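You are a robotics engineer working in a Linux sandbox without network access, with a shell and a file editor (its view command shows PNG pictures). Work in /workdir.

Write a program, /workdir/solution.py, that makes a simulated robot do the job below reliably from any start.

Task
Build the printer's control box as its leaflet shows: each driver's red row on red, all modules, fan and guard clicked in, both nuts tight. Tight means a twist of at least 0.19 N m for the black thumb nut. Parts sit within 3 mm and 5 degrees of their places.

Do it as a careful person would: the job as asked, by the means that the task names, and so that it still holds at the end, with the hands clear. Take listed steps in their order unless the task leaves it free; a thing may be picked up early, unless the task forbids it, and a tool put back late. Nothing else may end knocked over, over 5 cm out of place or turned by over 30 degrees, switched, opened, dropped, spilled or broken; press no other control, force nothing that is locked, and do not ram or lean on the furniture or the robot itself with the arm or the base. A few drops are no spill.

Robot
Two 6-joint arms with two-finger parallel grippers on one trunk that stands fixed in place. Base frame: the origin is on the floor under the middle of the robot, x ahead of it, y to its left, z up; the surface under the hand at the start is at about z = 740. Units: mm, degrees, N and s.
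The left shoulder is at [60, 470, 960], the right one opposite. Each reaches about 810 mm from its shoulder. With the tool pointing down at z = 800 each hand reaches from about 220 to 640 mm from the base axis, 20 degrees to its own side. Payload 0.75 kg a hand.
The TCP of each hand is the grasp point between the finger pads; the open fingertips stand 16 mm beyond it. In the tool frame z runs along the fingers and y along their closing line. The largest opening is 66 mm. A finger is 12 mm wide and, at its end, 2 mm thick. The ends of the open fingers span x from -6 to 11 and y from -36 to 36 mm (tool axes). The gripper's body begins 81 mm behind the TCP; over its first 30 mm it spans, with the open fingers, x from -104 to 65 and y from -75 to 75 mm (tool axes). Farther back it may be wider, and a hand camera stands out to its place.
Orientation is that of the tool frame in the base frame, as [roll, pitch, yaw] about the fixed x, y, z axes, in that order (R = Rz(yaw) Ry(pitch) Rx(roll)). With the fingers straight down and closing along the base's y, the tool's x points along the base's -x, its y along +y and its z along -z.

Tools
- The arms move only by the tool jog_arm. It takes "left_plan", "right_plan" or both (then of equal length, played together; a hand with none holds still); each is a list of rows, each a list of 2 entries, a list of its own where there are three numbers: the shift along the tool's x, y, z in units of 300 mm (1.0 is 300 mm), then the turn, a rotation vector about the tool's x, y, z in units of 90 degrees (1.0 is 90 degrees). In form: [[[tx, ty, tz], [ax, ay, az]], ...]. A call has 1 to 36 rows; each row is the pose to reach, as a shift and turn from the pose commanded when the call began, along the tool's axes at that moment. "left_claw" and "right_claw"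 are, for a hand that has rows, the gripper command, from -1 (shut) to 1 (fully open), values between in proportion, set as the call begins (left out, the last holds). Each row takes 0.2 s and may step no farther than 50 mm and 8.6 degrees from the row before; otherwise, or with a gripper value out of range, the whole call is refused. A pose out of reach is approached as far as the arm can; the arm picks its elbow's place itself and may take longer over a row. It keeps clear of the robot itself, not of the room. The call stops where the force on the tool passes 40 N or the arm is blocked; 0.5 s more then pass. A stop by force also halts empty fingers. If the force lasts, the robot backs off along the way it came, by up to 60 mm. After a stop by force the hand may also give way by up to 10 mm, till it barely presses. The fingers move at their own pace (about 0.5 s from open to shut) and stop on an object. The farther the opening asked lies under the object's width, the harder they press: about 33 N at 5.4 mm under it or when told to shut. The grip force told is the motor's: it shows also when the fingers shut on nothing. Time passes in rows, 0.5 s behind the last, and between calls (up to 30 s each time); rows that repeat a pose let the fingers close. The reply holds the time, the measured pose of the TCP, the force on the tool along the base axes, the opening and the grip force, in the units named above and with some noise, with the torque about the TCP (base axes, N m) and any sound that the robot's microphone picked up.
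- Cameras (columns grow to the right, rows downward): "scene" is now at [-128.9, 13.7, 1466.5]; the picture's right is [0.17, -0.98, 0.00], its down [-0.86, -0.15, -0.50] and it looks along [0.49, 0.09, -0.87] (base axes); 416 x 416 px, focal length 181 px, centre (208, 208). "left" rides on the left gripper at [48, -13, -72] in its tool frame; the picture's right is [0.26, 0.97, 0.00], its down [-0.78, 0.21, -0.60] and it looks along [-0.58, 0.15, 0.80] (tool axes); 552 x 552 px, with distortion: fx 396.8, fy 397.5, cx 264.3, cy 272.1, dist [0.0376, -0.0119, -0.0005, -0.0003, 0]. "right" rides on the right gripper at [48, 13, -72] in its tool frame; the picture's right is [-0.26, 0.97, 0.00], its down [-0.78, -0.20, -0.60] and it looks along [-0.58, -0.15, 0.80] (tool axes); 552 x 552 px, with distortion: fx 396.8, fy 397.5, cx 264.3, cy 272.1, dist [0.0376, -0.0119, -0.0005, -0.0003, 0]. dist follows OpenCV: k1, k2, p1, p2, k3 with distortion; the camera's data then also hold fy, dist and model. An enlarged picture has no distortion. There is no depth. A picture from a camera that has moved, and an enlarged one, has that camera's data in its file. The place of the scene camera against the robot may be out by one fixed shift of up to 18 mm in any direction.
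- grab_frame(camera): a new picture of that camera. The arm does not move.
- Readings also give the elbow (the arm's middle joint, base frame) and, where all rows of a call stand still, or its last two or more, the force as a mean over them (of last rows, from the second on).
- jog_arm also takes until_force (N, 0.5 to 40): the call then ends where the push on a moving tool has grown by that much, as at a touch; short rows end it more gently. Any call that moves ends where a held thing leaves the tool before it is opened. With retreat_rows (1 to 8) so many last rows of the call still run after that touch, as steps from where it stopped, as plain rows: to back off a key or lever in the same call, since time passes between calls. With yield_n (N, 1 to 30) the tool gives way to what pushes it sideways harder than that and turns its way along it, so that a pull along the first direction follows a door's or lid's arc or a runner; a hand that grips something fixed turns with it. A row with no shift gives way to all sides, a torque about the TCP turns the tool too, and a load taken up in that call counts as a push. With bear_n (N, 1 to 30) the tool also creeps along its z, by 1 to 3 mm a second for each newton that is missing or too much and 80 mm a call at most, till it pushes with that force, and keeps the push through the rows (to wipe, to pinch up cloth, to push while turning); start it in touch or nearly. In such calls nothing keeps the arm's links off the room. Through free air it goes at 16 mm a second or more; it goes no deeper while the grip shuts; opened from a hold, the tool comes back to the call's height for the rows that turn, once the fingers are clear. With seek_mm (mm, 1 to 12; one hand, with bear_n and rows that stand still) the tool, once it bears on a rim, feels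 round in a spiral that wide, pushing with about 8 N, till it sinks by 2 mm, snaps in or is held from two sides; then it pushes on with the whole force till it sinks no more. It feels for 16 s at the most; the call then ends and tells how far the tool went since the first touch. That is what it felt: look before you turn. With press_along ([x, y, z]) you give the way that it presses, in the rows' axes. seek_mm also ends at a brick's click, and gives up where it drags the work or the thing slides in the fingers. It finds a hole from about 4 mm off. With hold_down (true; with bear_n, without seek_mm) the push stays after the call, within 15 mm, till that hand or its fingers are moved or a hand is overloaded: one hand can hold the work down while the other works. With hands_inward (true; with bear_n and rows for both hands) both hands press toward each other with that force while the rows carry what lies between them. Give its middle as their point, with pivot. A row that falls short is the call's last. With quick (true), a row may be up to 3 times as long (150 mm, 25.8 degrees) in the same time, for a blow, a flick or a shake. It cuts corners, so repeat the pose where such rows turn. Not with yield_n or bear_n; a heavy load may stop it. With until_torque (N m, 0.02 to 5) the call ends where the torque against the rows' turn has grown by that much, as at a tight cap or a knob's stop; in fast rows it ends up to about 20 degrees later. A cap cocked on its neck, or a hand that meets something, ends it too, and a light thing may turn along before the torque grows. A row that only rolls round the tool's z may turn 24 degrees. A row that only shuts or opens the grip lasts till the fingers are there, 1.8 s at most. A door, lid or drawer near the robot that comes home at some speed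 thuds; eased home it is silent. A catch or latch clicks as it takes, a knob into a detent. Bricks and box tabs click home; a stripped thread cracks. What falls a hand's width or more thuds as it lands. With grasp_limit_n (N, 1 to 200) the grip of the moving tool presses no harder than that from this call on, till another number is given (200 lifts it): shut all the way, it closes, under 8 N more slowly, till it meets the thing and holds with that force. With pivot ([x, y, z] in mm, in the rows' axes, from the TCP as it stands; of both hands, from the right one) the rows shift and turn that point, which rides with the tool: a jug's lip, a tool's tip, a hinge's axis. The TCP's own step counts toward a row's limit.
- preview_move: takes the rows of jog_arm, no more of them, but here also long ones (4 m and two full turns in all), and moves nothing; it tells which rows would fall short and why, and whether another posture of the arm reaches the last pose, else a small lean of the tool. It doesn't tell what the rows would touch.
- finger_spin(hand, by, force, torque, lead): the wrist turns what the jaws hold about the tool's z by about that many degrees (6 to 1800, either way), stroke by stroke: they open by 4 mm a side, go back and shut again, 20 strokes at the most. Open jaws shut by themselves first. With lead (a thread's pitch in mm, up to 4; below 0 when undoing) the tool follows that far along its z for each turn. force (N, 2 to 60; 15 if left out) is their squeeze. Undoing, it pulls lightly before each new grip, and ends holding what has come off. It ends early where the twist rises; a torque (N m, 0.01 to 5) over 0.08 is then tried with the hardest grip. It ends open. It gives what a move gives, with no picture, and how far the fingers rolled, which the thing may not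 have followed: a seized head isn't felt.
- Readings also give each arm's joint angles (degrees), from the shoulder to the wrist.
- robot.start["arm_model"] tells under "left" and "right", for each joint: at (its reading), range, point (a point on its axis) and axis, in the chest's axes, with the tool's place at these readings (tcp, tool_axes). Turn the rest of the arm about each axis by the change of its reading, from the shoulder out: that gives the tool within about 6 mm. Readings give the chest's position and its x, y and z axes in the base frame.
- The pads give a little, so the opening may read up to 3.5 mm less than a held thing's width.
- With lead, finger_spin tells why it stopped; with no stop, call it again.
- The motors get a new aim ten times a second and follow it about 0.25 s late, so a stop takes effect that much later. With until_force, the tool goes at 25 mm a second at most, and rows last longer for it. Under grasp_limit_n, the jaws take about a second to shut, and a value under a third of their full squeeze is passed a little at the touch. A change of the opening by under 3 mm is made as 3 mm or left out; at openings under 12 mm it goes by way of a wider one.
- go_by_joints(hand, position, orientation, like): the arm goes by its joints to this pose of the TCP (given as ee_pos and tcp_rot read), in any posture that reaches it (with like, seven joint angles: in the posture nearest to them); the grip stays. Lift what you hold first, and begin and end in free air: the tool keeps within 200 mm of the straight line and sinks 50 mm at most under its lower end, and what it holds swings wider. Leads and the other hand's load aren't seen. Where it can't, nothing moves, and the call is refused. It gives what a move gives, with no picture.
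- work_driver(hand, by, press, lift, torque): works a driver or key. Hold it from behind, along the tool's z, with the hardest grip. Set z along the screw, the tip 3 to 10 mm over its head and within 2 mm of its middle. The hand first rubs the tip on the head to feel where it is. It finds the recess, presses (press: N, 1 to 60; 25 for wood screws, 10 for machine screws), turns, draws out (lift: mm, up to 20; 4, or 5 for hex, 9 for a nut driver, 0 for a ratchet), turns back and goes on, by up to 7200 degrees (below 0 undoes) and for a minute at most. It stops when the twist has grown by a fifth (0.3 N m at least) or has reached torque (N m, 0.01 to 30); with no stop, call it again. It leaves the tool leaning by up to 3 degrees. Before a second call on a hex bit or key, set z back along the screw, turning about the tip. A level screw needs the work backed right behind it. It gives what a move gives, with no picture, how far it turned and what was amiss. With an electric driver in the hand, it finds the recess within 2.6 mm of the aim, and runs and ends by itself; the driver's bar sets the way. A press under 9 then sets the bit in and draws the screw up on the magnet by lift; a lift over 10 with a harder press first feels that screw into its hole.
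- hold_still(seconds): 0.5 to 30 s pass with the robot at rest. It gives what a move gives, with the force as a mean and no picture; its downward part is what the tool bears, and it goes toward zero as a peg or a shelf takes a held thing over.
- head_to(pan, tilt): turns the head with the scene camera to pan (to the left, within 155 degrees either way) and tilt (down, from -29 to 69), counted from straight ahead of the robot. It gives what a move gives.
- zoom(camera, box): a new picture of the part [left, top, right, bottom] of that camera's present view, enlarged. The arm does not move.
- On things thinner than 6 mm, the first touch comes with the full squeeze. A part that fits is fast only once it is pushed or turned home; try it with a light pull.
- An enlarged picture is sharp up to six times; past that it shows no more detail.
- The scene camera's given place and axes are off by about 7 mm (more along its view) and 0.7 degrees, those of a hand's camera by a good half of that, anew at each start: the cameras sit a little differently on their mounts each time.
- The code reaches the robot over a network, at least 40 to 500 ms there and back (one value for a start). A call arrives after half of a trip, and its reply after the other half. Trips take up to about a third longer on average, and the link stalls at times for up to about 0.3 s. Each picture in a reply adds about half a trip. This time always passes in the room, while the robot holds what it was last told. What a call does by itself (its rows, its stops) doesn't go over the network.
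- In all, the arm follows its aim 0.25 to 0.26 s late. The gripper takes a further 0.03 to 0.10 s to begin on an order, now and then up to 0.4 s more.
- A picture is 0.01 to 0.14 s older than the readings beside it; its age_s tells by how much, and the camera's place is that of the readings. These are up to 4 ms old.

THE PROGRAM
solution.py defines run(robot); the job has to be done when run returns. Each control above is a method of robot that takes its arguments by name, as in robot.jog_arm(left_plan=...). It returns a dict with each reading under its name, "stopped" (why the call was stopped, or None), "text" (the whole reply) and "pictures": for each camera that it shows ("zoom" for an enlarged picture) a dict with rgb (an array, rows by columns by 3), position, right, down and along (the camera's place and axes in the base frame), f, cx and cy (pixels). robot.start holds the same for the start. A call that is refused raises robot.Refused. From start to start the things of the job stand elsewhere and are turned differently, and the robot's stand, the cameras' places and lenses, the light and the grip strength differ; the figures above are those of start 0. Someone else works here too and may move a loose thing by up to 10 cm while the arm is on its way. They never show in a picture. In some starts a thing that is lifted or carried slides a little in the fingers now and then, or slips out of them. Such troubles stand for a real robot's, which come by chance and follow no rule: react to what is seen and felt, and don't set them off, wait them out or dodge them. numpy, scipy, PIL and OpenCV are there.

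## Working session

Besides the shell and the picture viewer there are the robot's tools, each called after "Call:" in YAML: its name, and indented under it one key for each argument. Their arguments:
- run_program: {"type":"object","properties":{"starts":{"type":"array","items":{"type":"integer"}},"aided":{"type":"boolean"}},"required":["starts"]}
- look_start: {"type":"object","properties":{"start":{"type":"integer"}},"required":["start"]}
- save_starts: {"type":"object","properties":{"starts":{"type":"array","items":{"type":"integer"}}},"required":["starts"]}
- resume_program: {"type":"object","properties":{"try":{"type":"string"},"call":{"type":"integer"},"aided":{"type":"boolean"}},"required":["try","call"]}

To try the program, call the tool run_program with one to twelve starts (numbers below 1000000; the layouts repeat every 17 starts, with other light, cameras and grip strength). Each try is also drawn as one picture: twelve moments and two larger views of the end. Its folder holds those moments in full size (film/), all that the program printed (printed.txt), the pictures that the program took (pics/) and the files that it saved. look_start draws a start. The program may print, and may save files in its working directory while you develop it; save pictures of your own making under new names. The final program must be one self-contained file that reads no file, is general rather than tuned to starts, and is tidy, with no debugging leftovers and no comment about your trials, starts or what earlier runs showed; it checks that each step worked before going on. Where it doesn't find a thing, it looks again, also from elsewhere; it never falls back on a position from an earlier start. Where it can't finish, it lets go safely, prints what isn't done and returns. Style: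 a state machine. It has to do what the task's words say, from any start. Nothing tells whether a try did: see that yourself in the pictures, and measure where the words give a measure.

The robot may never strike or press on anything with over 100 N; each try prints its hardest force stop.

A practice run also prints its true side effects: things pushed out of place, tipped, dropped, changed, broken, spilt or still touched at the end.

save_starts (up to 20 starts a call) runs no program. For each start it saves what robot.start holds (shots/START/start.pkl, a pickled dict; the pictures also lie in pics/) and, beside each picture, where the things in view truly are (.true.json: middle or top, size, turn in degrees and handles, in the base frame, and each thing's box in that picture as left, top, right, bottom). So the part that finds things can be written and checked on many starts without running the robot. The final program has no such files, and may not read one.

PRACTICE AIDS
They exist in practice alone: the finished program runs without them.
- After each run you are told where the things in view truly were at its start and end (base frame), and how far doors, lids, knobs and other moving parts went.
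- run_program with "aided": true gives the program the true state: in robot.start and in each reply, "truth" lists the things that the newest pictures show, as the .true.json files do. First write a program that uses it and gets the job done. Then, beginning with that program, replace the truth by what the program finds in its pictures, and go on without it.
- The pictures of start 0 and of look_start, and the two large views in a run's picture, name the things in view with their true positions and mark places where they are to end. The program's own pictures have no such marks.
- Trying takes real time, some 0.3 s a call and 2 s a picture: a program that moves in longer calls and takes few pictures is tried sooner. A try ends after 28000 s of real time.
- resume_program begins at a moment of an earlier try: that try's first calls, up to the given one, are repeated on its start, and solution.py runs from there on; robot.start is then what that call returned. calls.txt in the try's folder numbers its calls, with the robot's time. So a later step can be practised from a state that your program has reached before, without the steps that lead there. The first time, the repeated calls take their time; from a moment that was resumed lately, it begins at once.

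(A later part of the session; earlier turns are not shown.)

View /workdir/runs/003_start0/film.png

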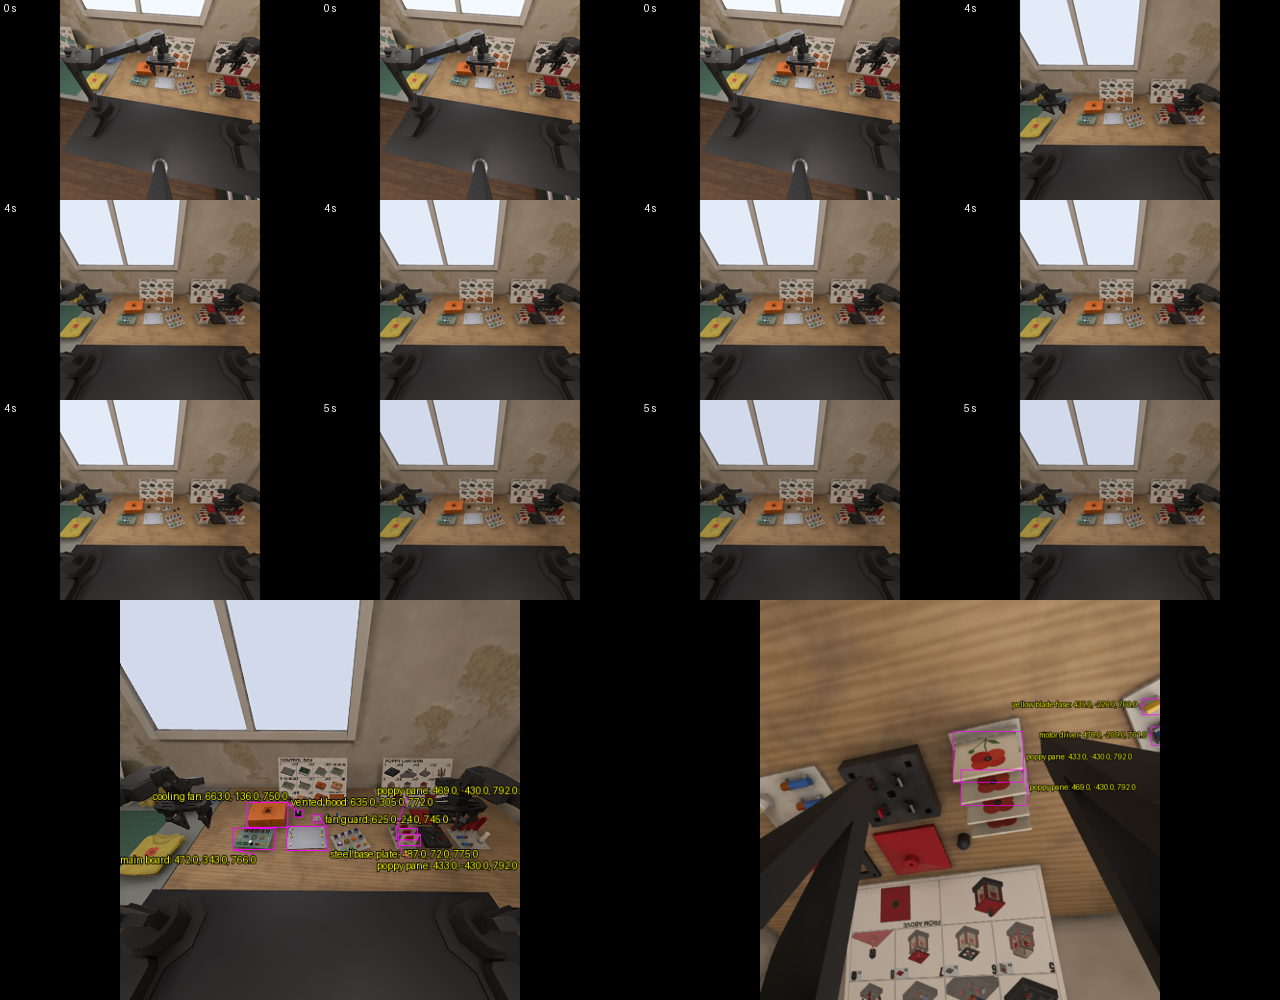

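```bash
cd /workdir; cat > mont.py <<'E'
import sys,cv2,numpy as np
# usage: mont.py out cols scale files...
out=sys.argv[1]; cols=int(sys.argv[2]); size=int(sys.argv[3])
ims=[]
for f in sys.argv[4:]:
    im=cv2.imread(f); s=size/max(im.shape[:2])
    im=cv2.resize(im,None,fx=s,fy=s,interpolation=cv2.INTER_CUBIC if s>1 else cv2.INTER_AREA)
    c=np.zeros((size,size,3),np.uint8); c[:im.shape[0],:im.shape[1]]=im[:size,:size]
    cv2.putText(c,f.split('/')[-1][:-4],(3,14),0,0.45,(0,255,255),1)
    ims.append(c)
while len(ims)%cols: ims.append(np.zeros_like(ims[0]))
cv2.imwrite(out,np.vstack([np.hstack(ims[i:i+cols]) for i in range(0,len(ims),cols)]))
E
python3 mont.py pics/m.png 3 500 runs/003_start0/pics/*zoom.png
```

```text
(no output)
```

View /workdir/pics/m.png

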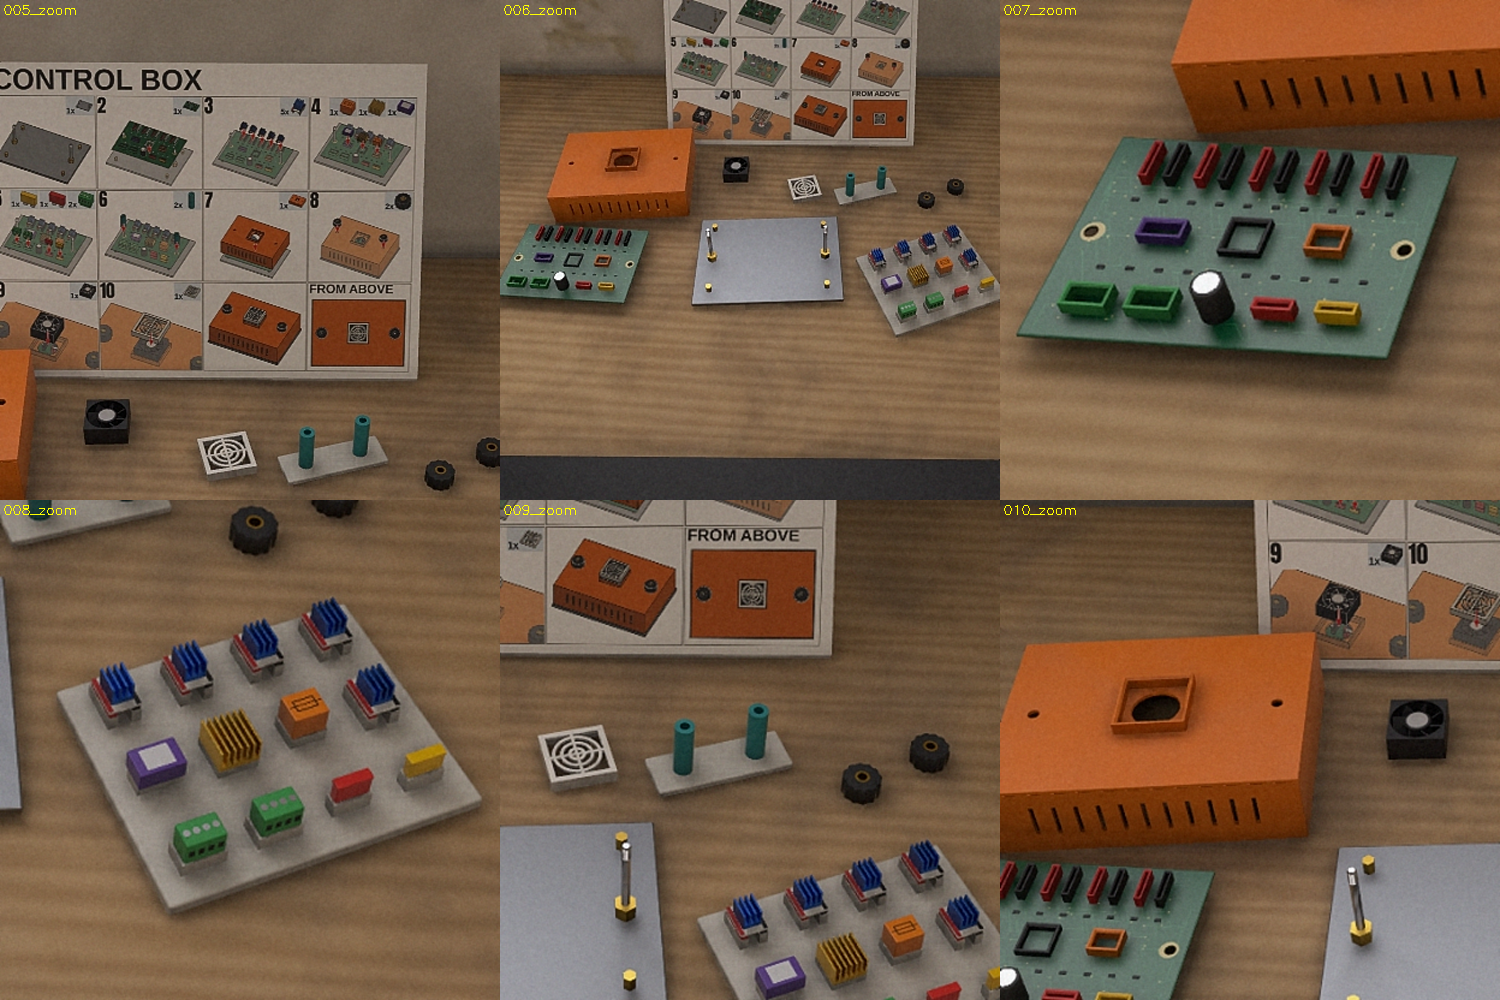

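```bash
cd /workdir; cat > solution.py <<'E'
import numpy as np, cv2, pickle
from scipy.spatial.transform import Rotation as Rot
def run(robot):
    r=robot.go_by_joints(hand='right',position=[300,-420,1050],orientation=[180,0,180])
    R=Rot.from_euler('y',-25,degrees=True)*Rot.from_euler('xyz',[180,0,180],degrees=True)
    R=Rot.from_euler('z',-15,degrees=True)*R
    r=robot.go_by_joints(hand='left',position=[560,90,1000],orientation=R.as_euler('xyz',degrees=True).tolist())
    print(r['text'])
    r=robot.grab_frame(camera='left')
    r=robot.head_to(pan=2,tilt=36)
    r=robot.go_by_joints(hand='left',position=[300,420,1050],orientation=[180,0,180])
    r=robot.grab_frame(camera='scene')
    p=r['pictures']['scene']
    def proj(P):
        d=np.array(P)-p['position']
        z=d@p['along']
        return p['cx']+p['f']*(d@p['right'])/z, p['cy']+p['f']*(d@p['down'])/z
    for y in (190,90,-10,-110):
      for P in ((800,y,930),(780,y,850),(760,y,780)):
        u,v=proj(P);h=12
        r=robot.zoom(camera='scene',box=[int(u-h),int(v-h),int(u+h),int(v+h)])
    print(r.get('truth'))
E
```

```text
(no output)
```

Call:
run_program:
  starts: [0]
  aided: true

```text
start 0: the program ran to its end; ended at 8 s after 18 calls; force stops 0; side effects: none; picture: runs/004_start0/film.png
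truly, at the start (base frame, mm): steel base plate middle [487.0, 72.0, 775.0], turned -87.0 degrees; main board middle [472.0, 343.0, 766.0], turned -94.0 degrees; vented hood middle [635.0, 305.0, 772.0], turned -86.0 degrees; spacer sleeve middle [614.0, -47.0, 766.0], turned 107.0 degrees; motor driver middle [521.0, -193.0, 761.0], turned -69.0 degrees; motor driver middle [478.0, -209.0, 761.0], turned -69.0 degrees; radio module middle [435.0, -97.0, 757.0], turned -69.0 degrees; heat sink middle [449.0, -135.0, 758.0], turned -69.0 degrees; heater relay middle [464.0, -172.0, 759.0], turned -69.0 degrees; terminal block middle [392.0, -114.0, 759.0], turned -69.0 degrees; terminal block middle [406.0, -151.0, 759.0], turned -69.0 degrees; red blade fuse middle [421.0, -189.0, 760.0], turned -69.0 degrees; cooling fan middle [663.0, 136.0, 750.0], turned -88.0 degrees; fan guard middle [625.0, 24.0, 745.0], turned -76.0 degrees; black thumb nut middle [629.0, -216.0, 747.0], turned 68.0 degrees; poppy pane middle [469.0, -430.0, 792.0], turned -90.0 degrees
truly, at the end (base frame, mm): steel base plate middle [487.0, 72.0, 775.0], turned -87.0 degrees; main board middle [472.0, 343.0, 766.0], turned -94.0 degrees; vented hood middle [635.0, 305.0, 772.0], turned -86.0 degrees; spacer sleeve middle [614.0, -47.0, 766.0], turned 107.0 degrees; spacer sleeve middle [630.0, -97.0, 766.0], turned 107.0 degrees; motor driver middle [478.0, -209.0, 761.0], turned -69.0 degrees; yellow blade fuse middle [435.0, -226.0, 760.0], turned -69.0 degrees; cooling fan middle [663.0, 136.0, 750.0], turned -88.0 degrees; fan guard middle [625.0, 24.0, 745.0], turned -76.0 degrees; poppy pane middle [433.0, -430.0, 792.0], turned -90.0 degrees; poppy pane middle [469.0, -430.0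, 792.0], turned -90.0 degrees; poppy pane middle [505.0, -430.0, 792.0], turned -90.0 degrees; poppy pane middle [537.0, -430.0, 792.0], turned -90.0 degrees; panel rack middle [485.0, -430.0, 750.0], turned -90.0 degrees; lantern base middle [485.0, -590.0, 760.0], turned -90.0 degrees; module holder middle [456.0, -153.0, 748.0], turned -69.0 degrees
ht_joint angles: [11.9, -20.2, 0.0, 113.7, 0.1, 87.6, 11.8]
right_elbow: [12.9, -480.0, 1261.9]
chest position: [0.0, 0.2, 959.9]
chest axes: [[1.0, 0.0, 0.0], [0.0, 1.0, 0.0], [0.0, 0.0, 1.0]]
head pan, tilt: [10.0, 60.3]
[{'name': 'steel base plate', 'centre': [487.0, 72.0, 775.0], 'size': [204.0, 148.0, 70.0], 'yaw': -87.0, 'tilt': 0, 'foot_top_z': [740.0, 810.0]}, {'name': 'main board', 'centre': [472.0, 343.0, 766.0], 'size': [180.0, 124.0, 24.0], 'yaw': -94.0, 'tilt': 0, 'foot_top_z': [754.0, 778.0]}, {'name': 'vented hood', 'centre': [635.0, 305.0, 772.0], 'size': [200.0, 144.0, 64.0], 'yaw': -86.0, 'tilt': 0, 'foot_top_z': [740.0, 804.0]}, {'name': 'spacer sleeve', 'centre': [614.0, -47.0, 766.0], 'size': [14.0, 14.0, 40.0], 'yaw': 107.0, 'tilt': 0, 'foot_top_z': [746.0, 786.0]}, {'name': 'spacer sleeve', 'centre': [630.0, -97.0, 766.0], 'size': [14.0, 14.0, 40.0], 'yaw': 107.0, 'tilt': 0, 'foot_top_z': [746.0, 786.0]}, {'name': 'motor driver', 'centre': [521.0, -193.0, 761.0], 'size': [18.0, 22.0, 22.0], 'yaw': -69.0, 'tilt': 0, 'foot_top_z': [750.0, 772.0]}, {'name': 'motor driver', 'centre': [478.0, -209.0, 761.0], 'size': [18.0, 22.0, 22.0], 'yaw': -69.0, 'tilt': 0, 'foot_top_z': [750.0, 772.0]}, {'name': 'cooling fan', 'centre': [663.0, 136.0, 750.0], 'size': [40.0, 40.0, 20.0], 'yaw': -88.0, 'tilt': 0, 'foot_top_z': [740.0, 760.0]}, {'name': 'fan guard', 'centre': [625.0, 24.0, 745.0], 'size': [45.0, 45.0, 10.0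], 'yaw': -76.0, 'tilt': 0, 'foot_top_z': [740.0, 749.0]}, {'name': 'black thumb nut', 'centre': [629.0, -216.0, 747.0], 'size': [26.0, 26.0, 14.0], 'yaw': 68.0, 'tilt': 0, 'foot_top_z': [740.0, 754.0]}, {'name': 'poppy pane', 'centre': [433.0, -430.0, 792.0], 'size': [82.0, 3.0, 92.0], 'yaw': -90.0, 'tilt': 3, 'foot_top_z': [746.0, 838.0]}, {'name': 'poppy pane', 'centre': [469.0, -430.0, 792.0], 'size': [82.0, 3.0, 92.0], 'yaw': -90.0, 'tilt': 3, 'foot_top_z': [746.0, 838.0]}, {'name': 'poppy pane', 'centre': [505.0, -430.0, 792.0], 'size': [82.0, 3.0, 92.0], 'yaw': -90.0, 'tilt': 3, 'foot_top_z': [746.0, 838.0]}, {'name': 'poppy pane', 'centre': [537.0, -430.0, 792.0], 'size': [82.0, 3.0, 92.0], 'yaw': -90.0, 'tilt': 3, 'foot_top_z': [746.0, 838.0]}, {'name': 'panel rack', 'centre': [485.0, -430.0, 750.0], 'size': [100.0, 135.0, 20.0], 'yaw': -90.0, 'tilt': 0, 'foot_top_z': [740.0, 760.0]}, {'name': 'lantern base', 'centre': [485.0, -590.0, 760.0], 'size': [124.0, 124.0, 41.0], 'yaw': -90.0, 'tilt': 0, 'foot_top_z': [740.0, 781.0]}]
```

```bash
cd /workdir; ls runs/004_start0/pics/*.png | tr '\n' ' '; python3 mont.py pics/m.png 4 400 runs/004_start0/pics/003_left.png runs/004_start0/pics/*zoom.png
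```

```text
runs/004_start0/pics/000_left.png runs/004_start0/pics/000_right.png runs/004_start0/pics/000_scene.png runs/004_start0/pics/003_left.png runs/004_start0/pics/007_scene.png runs/004_start0/pics/008_zoom.png runs/004_start0/pics/009_zoom.png runs/004_start0/pics/010_zoom.png runs/004_start0/pics/011_zoom.png runs/004_start0/pics/012_zoom.png runs/004_start0/pics/013_zoom.png runs/004_start0/pics/014_zoom.png runs/004_start0/pics/015_zoom.png runs/004_start0/pics/016_zoom.png runs/004_start0/pics/017_zoom.png runs/004_start0/pics/018_zoom.png runs/004_start0/pics/019_zoom.png 
```

View /workdir/pics/m.png

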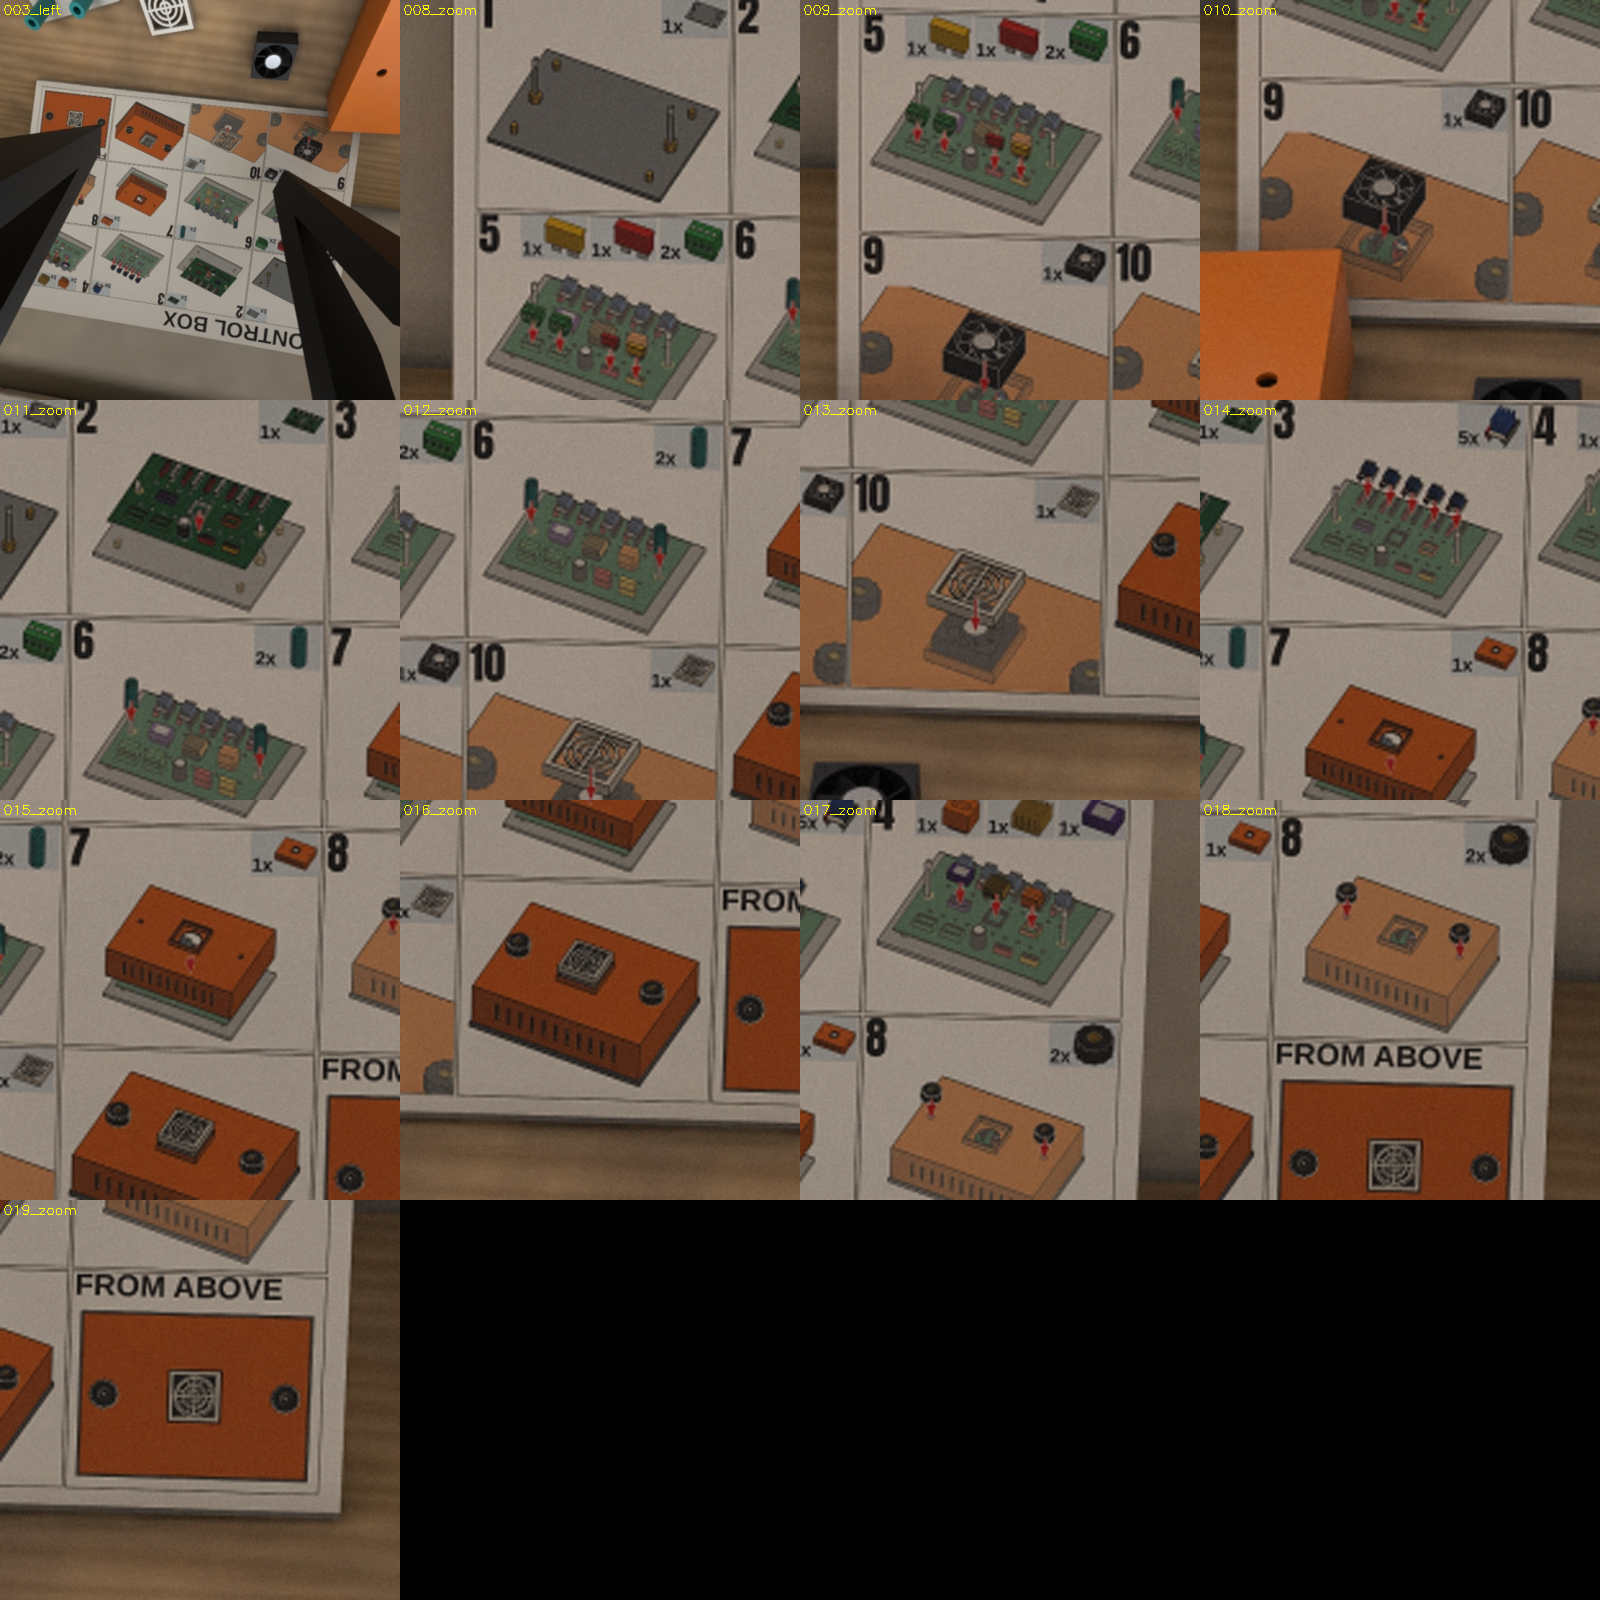

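```bash
cd /workdir
cat > lib0.py <<'E'
import numpy as np, cv2, pickle
from scipy.spatial.transform import Rotation as Rot
def Rz(a): return Rot.from_euler('z',a,degrees=True).as_matrix()
def Ry(a): return Rot.from_euler('y',a,degrees=True).as_matrix()
def Rx(a): return Rot.from_euler('x',a,degrees=True).as_matrix()
DOWN=np.diag([-1.,1,-1])
def tool(yaw,tilt=0): return Rz(yaw)@Ry(-tilt)@DOWN
def eul(R): return Rot.from_matrix(R).as_euler('xyz',degrees=True).tolist()
CAMP={'left':np.array([48,-13,-72.]),'right':np.array([48,13,-72.])}
CAMA={'left':np.array([-.58,.15,.8]),'right':np.array([-.58,-.15,.8])}
def view_pose(hand,P,yaw,tilt,dist):
    R=tool(yaw,tilt)
    return np.array(P)-R@(CAMP[hand]+dist*CAMA[hand]),R
def proj(p,P):
    d=np.array(P)-p['position']; z=d@p['along']
    return p['cx']+p['f']*(d@p['right'])/z, p['cy']+p['f']*(d@p['down'])/z
E
cat lib0.py > solution.py; cat >> solution.py <<'E'
def run(robot):
    out=[]
    def view(hand,P,yaw,tilt,dist,zooms=()):
        pos,R=view_pose(hand,P,yaw,tilt,dist)
        try: r=robot.go_by_joints(hand=hand,position=pos.tolist(),orientation=eul(R))
        except robot.Refused as e:
            print('refused',P,yaw,tilt,e); return
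        robot.hold_still(seconds=0.5)
        r=robot.grab_frame(camera=hand); p=r['pictures'][hand]; out.append(p)
        for Q,h in zooms:
            u,v=proj(p,Q)
            try: r=robot.zoom(camera=hand,box=[int(u-h),int(v-h),int(u+h),int(v+h)]); out.append(r['pictures']['zoom'])
            except robot.Refused as e: print(e)
    robot.go_by_joints(hand='right',position=[300,-420,1050],orientation=[180,0,180])
    view('left',(440,343,756),0,-30,260,[((472,343,756),170)])
    view('left',(472,343,756),0,0,220,[((472,343,756),170)])
    view('left',(472,343,756),-90,0,240,[((472,343,756),170)])
    view('left',(472,343,750),-90,35,260,[((472,343,756),170)])
    view('left',(487,72,750),-40,0,300,[((487,72,756),170)])
    view('left',(635,305,790),0,0,260,[((635,305,800),100)])
    view('left',(640,80,750),-30,10,240,[((663,136,750),60),((625,24,745),60)])
    robot.go_by_joints(hand='left',position=[300,420,1050],orientation=[180,0,180])
    view('right',(440,-153,760),21,-20,260,[((456,-153,756),170)])
    view('right',(456,-153,760),21,10,220,[((456,-153,756),170),((478,-209,761),60),((406,-151,759),60)])
    view('right',(456,-153,760),111,10,220,[((456,-153,756),170),((521,-193,761),60),((421,-189,759),60)])
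    view('right',(620,-140,750),30,10,240,[((622,-72,766),80),((629,-216,747),60)])
    robot.go_by_joints(hand='right',position=[300,-420,1050],orientation=[180,0,180])
    pickle.dump(out,open('views.pkl','wb'))
    r=robot.jog_arm(right_plan=[[[0,0,0.01],[0,0,0]]])
    print(r['text'],r['pictures'].keys())
E
```

```text
(no output)
```

Call:
run_program:
  starts: [0]

```text
start 0: the program ran to its end; ended at 40 s after 54 calls; force stops 0; side effects: none; picture: runs/005_start0/film.png
truly, at the start (base frame, mm): steel base plate middle [487.0, 72.0, 775.0], turned -87.0 degrees; main board middle [472.0, 343.0, 766.0], turned -94.0 degrees; vented hood middle [635.0, 305.0, 772.0], turned -86.0 degrees; spacer sleeve middle [614.0, -47.0, 766.0], turned 107.0 degrees; motor driver middle [521.0, -193.0, 761.0], turned -69.0 degrees; motor driver middle [478.0, -209.0, 761.0], turned -69.0 degrees; radio module middle [435.0, -97.0, 757.0], turned -69.0 degrees; heat sink middle [449.0, -135.0, 758.0], turned -69.0 degrees; heater relay middle [464.0, -172.0, 759.0], turned -69.0 degrees; terminal block middle [392.0, -114.0, 759.0], turned -69.0 degrees; terminal block middle [406.0, -151.0, 759.0], turned -69.0 degrees; red blade fuse middle [421.0, -189.0, 760.0], turned -69.0 degrees; cooling fan middle [663.0, 136.0, 750.0], turned -88.0 degrees; fan guard middle [625.0, 24.0, 745.0], turned -76.0 degrees; black thumb nut middle [629.0, -216.0, 747.0], turned 68.0 degrees; poppy pane middle [469.0, -430.0, 792.0], turned -90.0 degrees
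truly, at the end (base frame, mm): steel base plate middle [487.0, 72.0, 775.0], turned -87.0 degrees; main board middle [472.0, 343.0, 766.0], turned -94.0 degrees; vented hood middle [635.0, 305.0, 772.0], turned -86.0 degrees; motor driver middle [478.0, -209.0, 761.0], turned -69.0 degrees; yellow blade fuse middle [435.0, -226.0, 760.0], turned -69.0 degrees; cooling fan middle [663.0, 136.0, 750.0], turned -88.0 degrees; fan guard middle [625.0, 24.0, 745.0], turned -76.0 degrees; black thumb nut middle [629.0, -216.0, 747.0], turned 68.0 degrees; poppy pane middle [433.0, -430.0, 792.0], turned -90.0 degrees; poppy pane middle [469.0, -430.0, 792.0], turned -90.0 degrees; poppy pane middle [505.0, -430.0, 792.0], turned -90.0 degrees; poppy pane middle [537.0, -430.0, 792.0], turned -90.0 degrees; panel rack middle [485.0, -430.0, 750.0], turned -90.0 degrees; lantern base middle [485.0, -590.0, 760.0], turned -90.0 degrees; module holder middle [456.0, -153.0, 748.0], turned -69.0 degrees; top knob middle [630.0, -510.0, 755.0], turned 90.0 degrees
time_s: 40.0
left_ee_pos: [301.1, 419.8, 1044.3]
left_tcp_rot: [179.9, -1.1, 179.7]
left_force: [4.5, -1.0, -0.9]
left_torque: [0.04, -0.2, 0.01]
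left_finger_gap: 66.0
left_grip_force: 0.1
left_joint angles: [11.7, -20.5, 0.0, 113.9, 0.1, 87.7, 11.3]
left_elbow: [12.1, 480.1, 1262.0]
right_ee_pos: [301.8, -419.5, 1042.7]
right_tcp_rot: [-179.8, -1.3, -179.8]
right_force: [9.6, 1.9, 4.8]
right_torque: [-0.06, 0.25, 0.06]
right_finger_gap: 66.0
right_grip_force: 0.0
right_joint angles: [11.8, -20.2, 0.0, 114.0, 0.1, 87.6, 11.5]
right_elbow: [13.1, -480.1, 1261.9]
right joints allow a turn about the tool's z of: [160.0, -180.0]
chest position: [0.0, 0.2, 959.9]
chest axes: [[1.0, 0.0, 0.0], [0.0, 1.0, 0.0], [0.0, 0.0, 1.0]]
head pan, tilt: [10.0, 60.3] dict_keys([])
```

```bash
cd /workdir; ls runs/005_start0/pics/*.png | xargs -n1 basename | tr '\n' ' '; ls runs/005_start0; python3 mont.py pics/m.png 3 552 $(ls runs/005_start0/pics/*zoom.png | head -9)
```

```text
000_left.png 000_right.png 000_scene.png 004_left.png 005_zoom.png 009_left.png 010_zoom.png 013_left.png 014_zoom.png 018_left.png 019_zoom.png 022_left.png 023_zoom.png 027_left.png 028_zoom.png 031_left.png 032_zoom.png 033_zoom.png 038_right.png 039_zoom.png 043_right.png 044_zoom.png 045_zoom.png 046_zoom.png 049_right.png 050_zoom.png 051_zoom.png 052_zoom.png 056_right.png 057_zoom.png 058_zoom.png calls.txt
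film
film.png
pics
printed.txt
solution.py
views.pkl
```

View /workdir/pics/m.png

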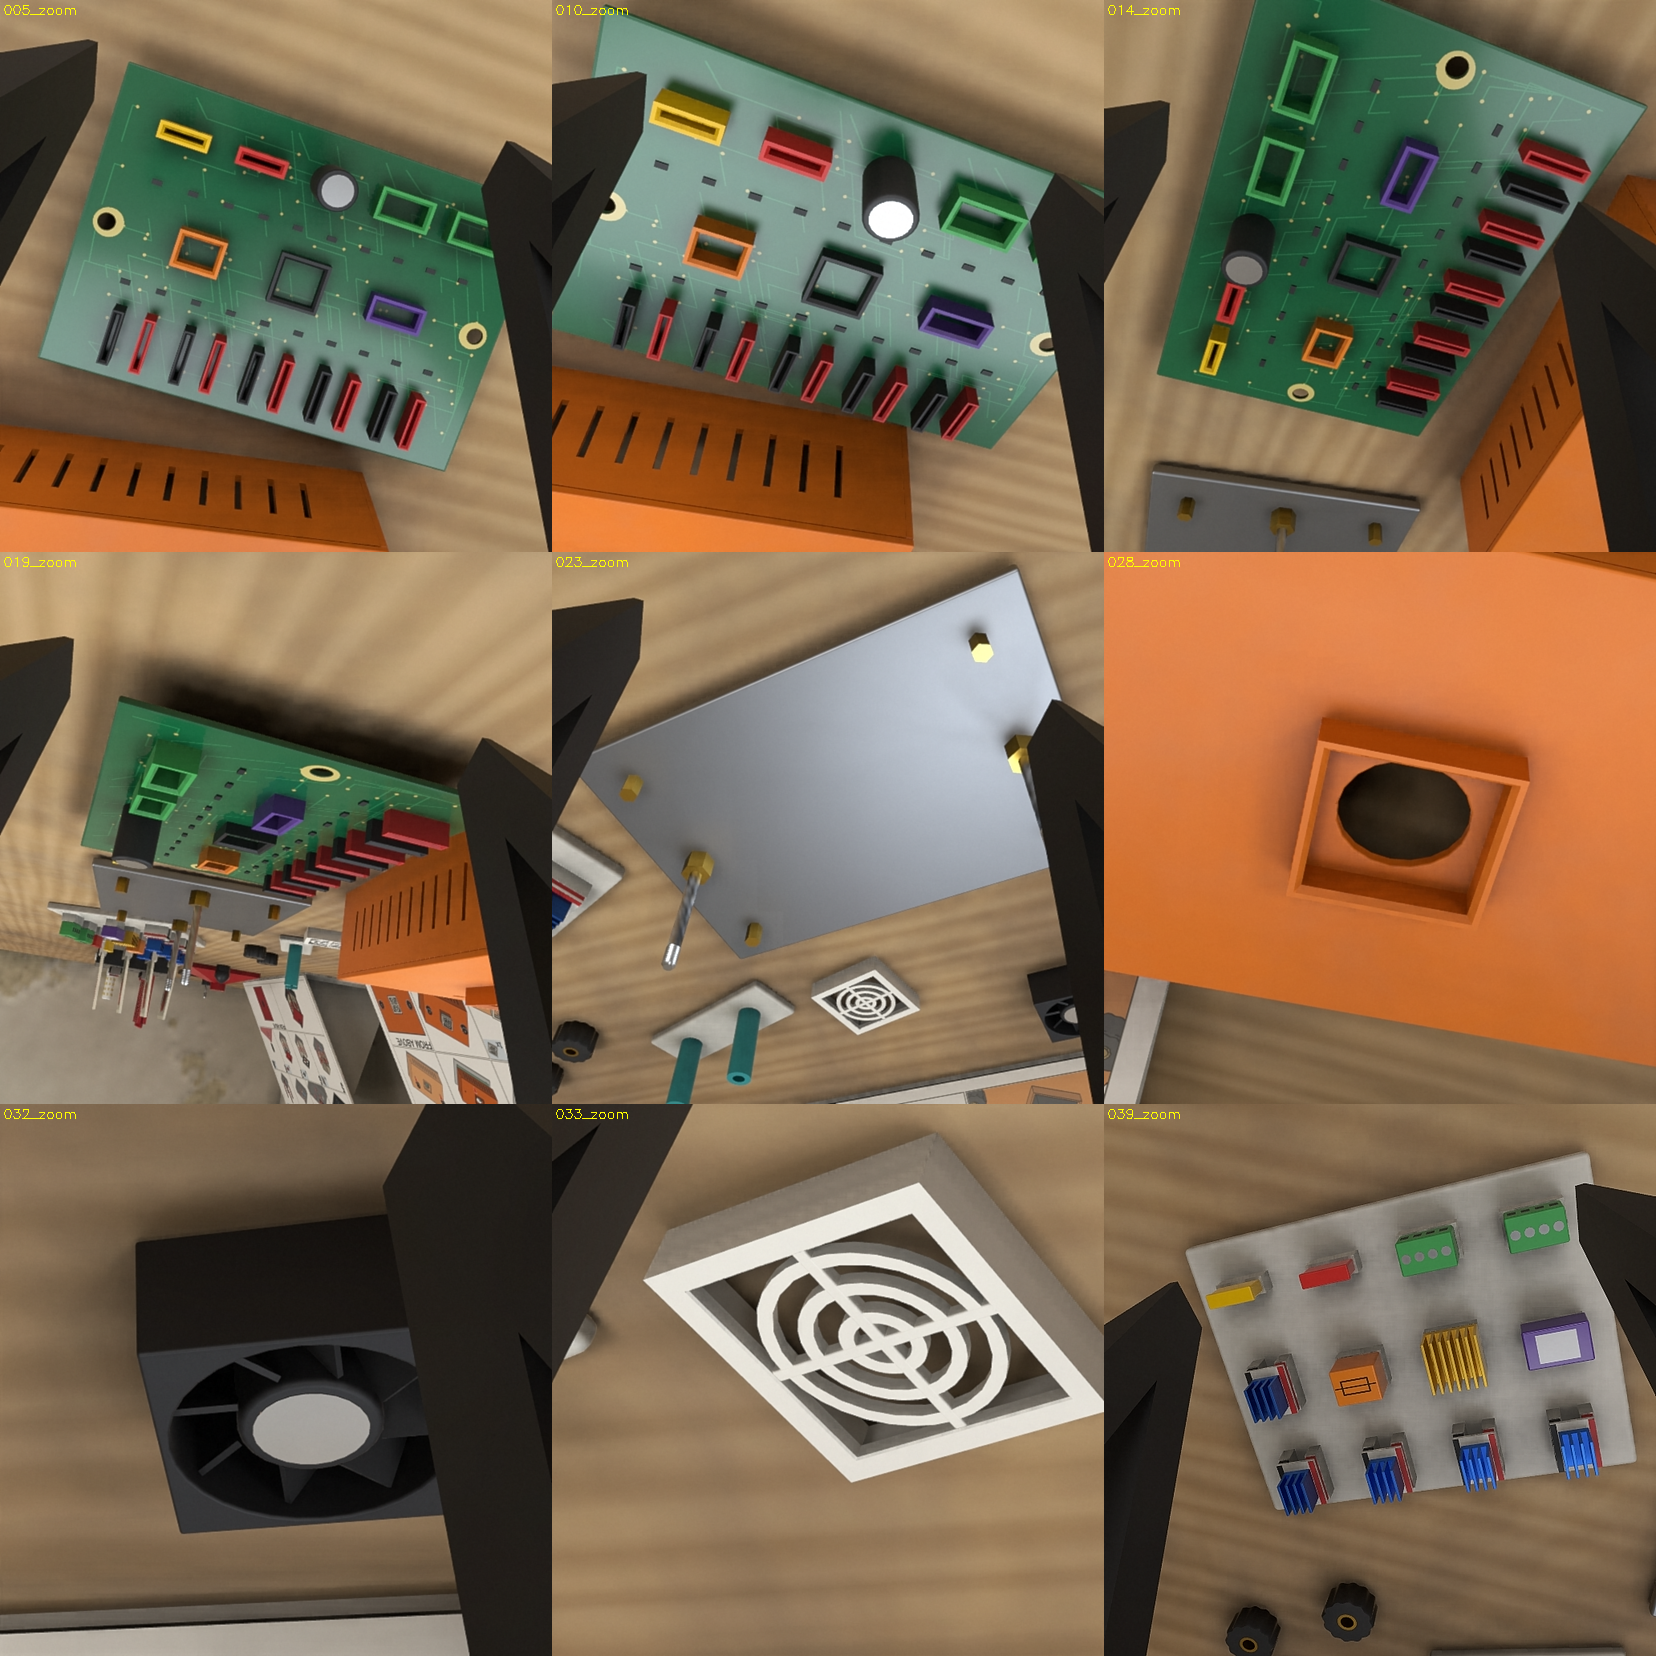

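```bash
cd /workdir; python3 mont.py pics/m.png 3 552 $(ls runs/005_start0/pics/*zoom.png | tail -8) runs/005_start0/pics/043_right.png
```

```text
(no output)
```

View /workdir/pics/m.png

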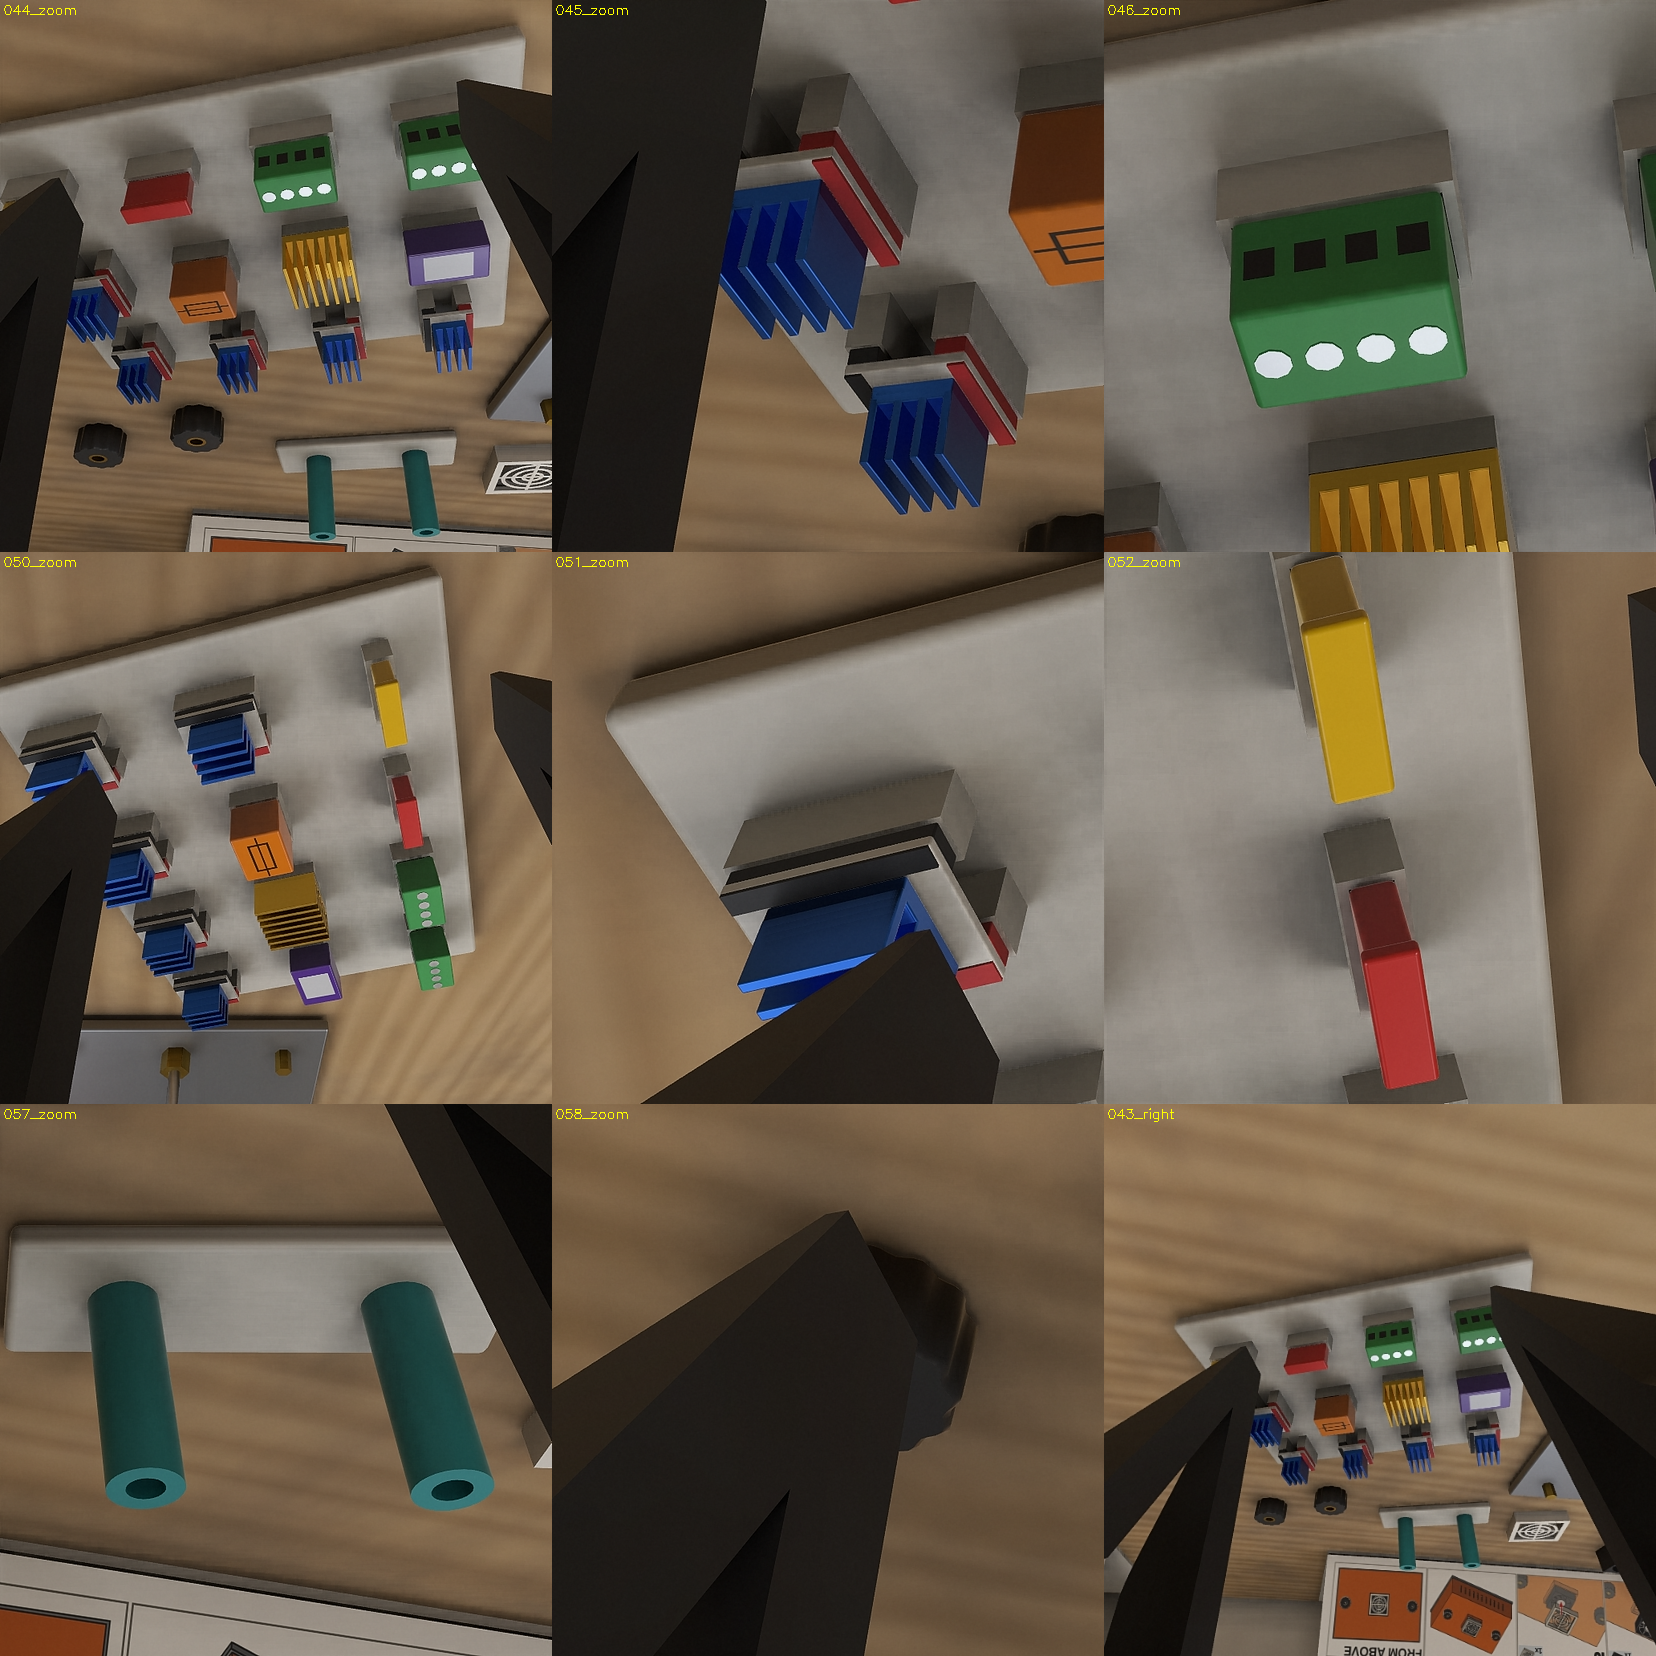

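```bash
cd /workdir; cat lib0.py > solution.py; cat >> solution.py <<'E'
def run(robot):
    out=[];truth=[]
    robot.go_by_joints(hand='left',position=[220,520,1080],orientation=[180,0,180])
    robot.go_by_joints(hand='right',position=[220,-520,1080],orientation=[180,0,180])
    robot.head_to(pan=0,tilt=48)
    r=robot.grab_frame(camera='scene'); p=r['pictures']['scene']; out.append(p); truth.append(r.get('truth'))
    h=p['f']*0.2
    for x in (400,640):
        for y in (340,60,-200):
            u,v=proj(p,(x,y,760))
            r=robot.zoom(camera='scene',box=[int(u-h),int(v-h),int(u+h),int(v+h)])
            out.append(r['pictures']['zoom']); truth.append(r.get('truth'))
    pickle.dump((out,truth),open('survey.pkl','wb'))
E
```

```text
(no output)
```

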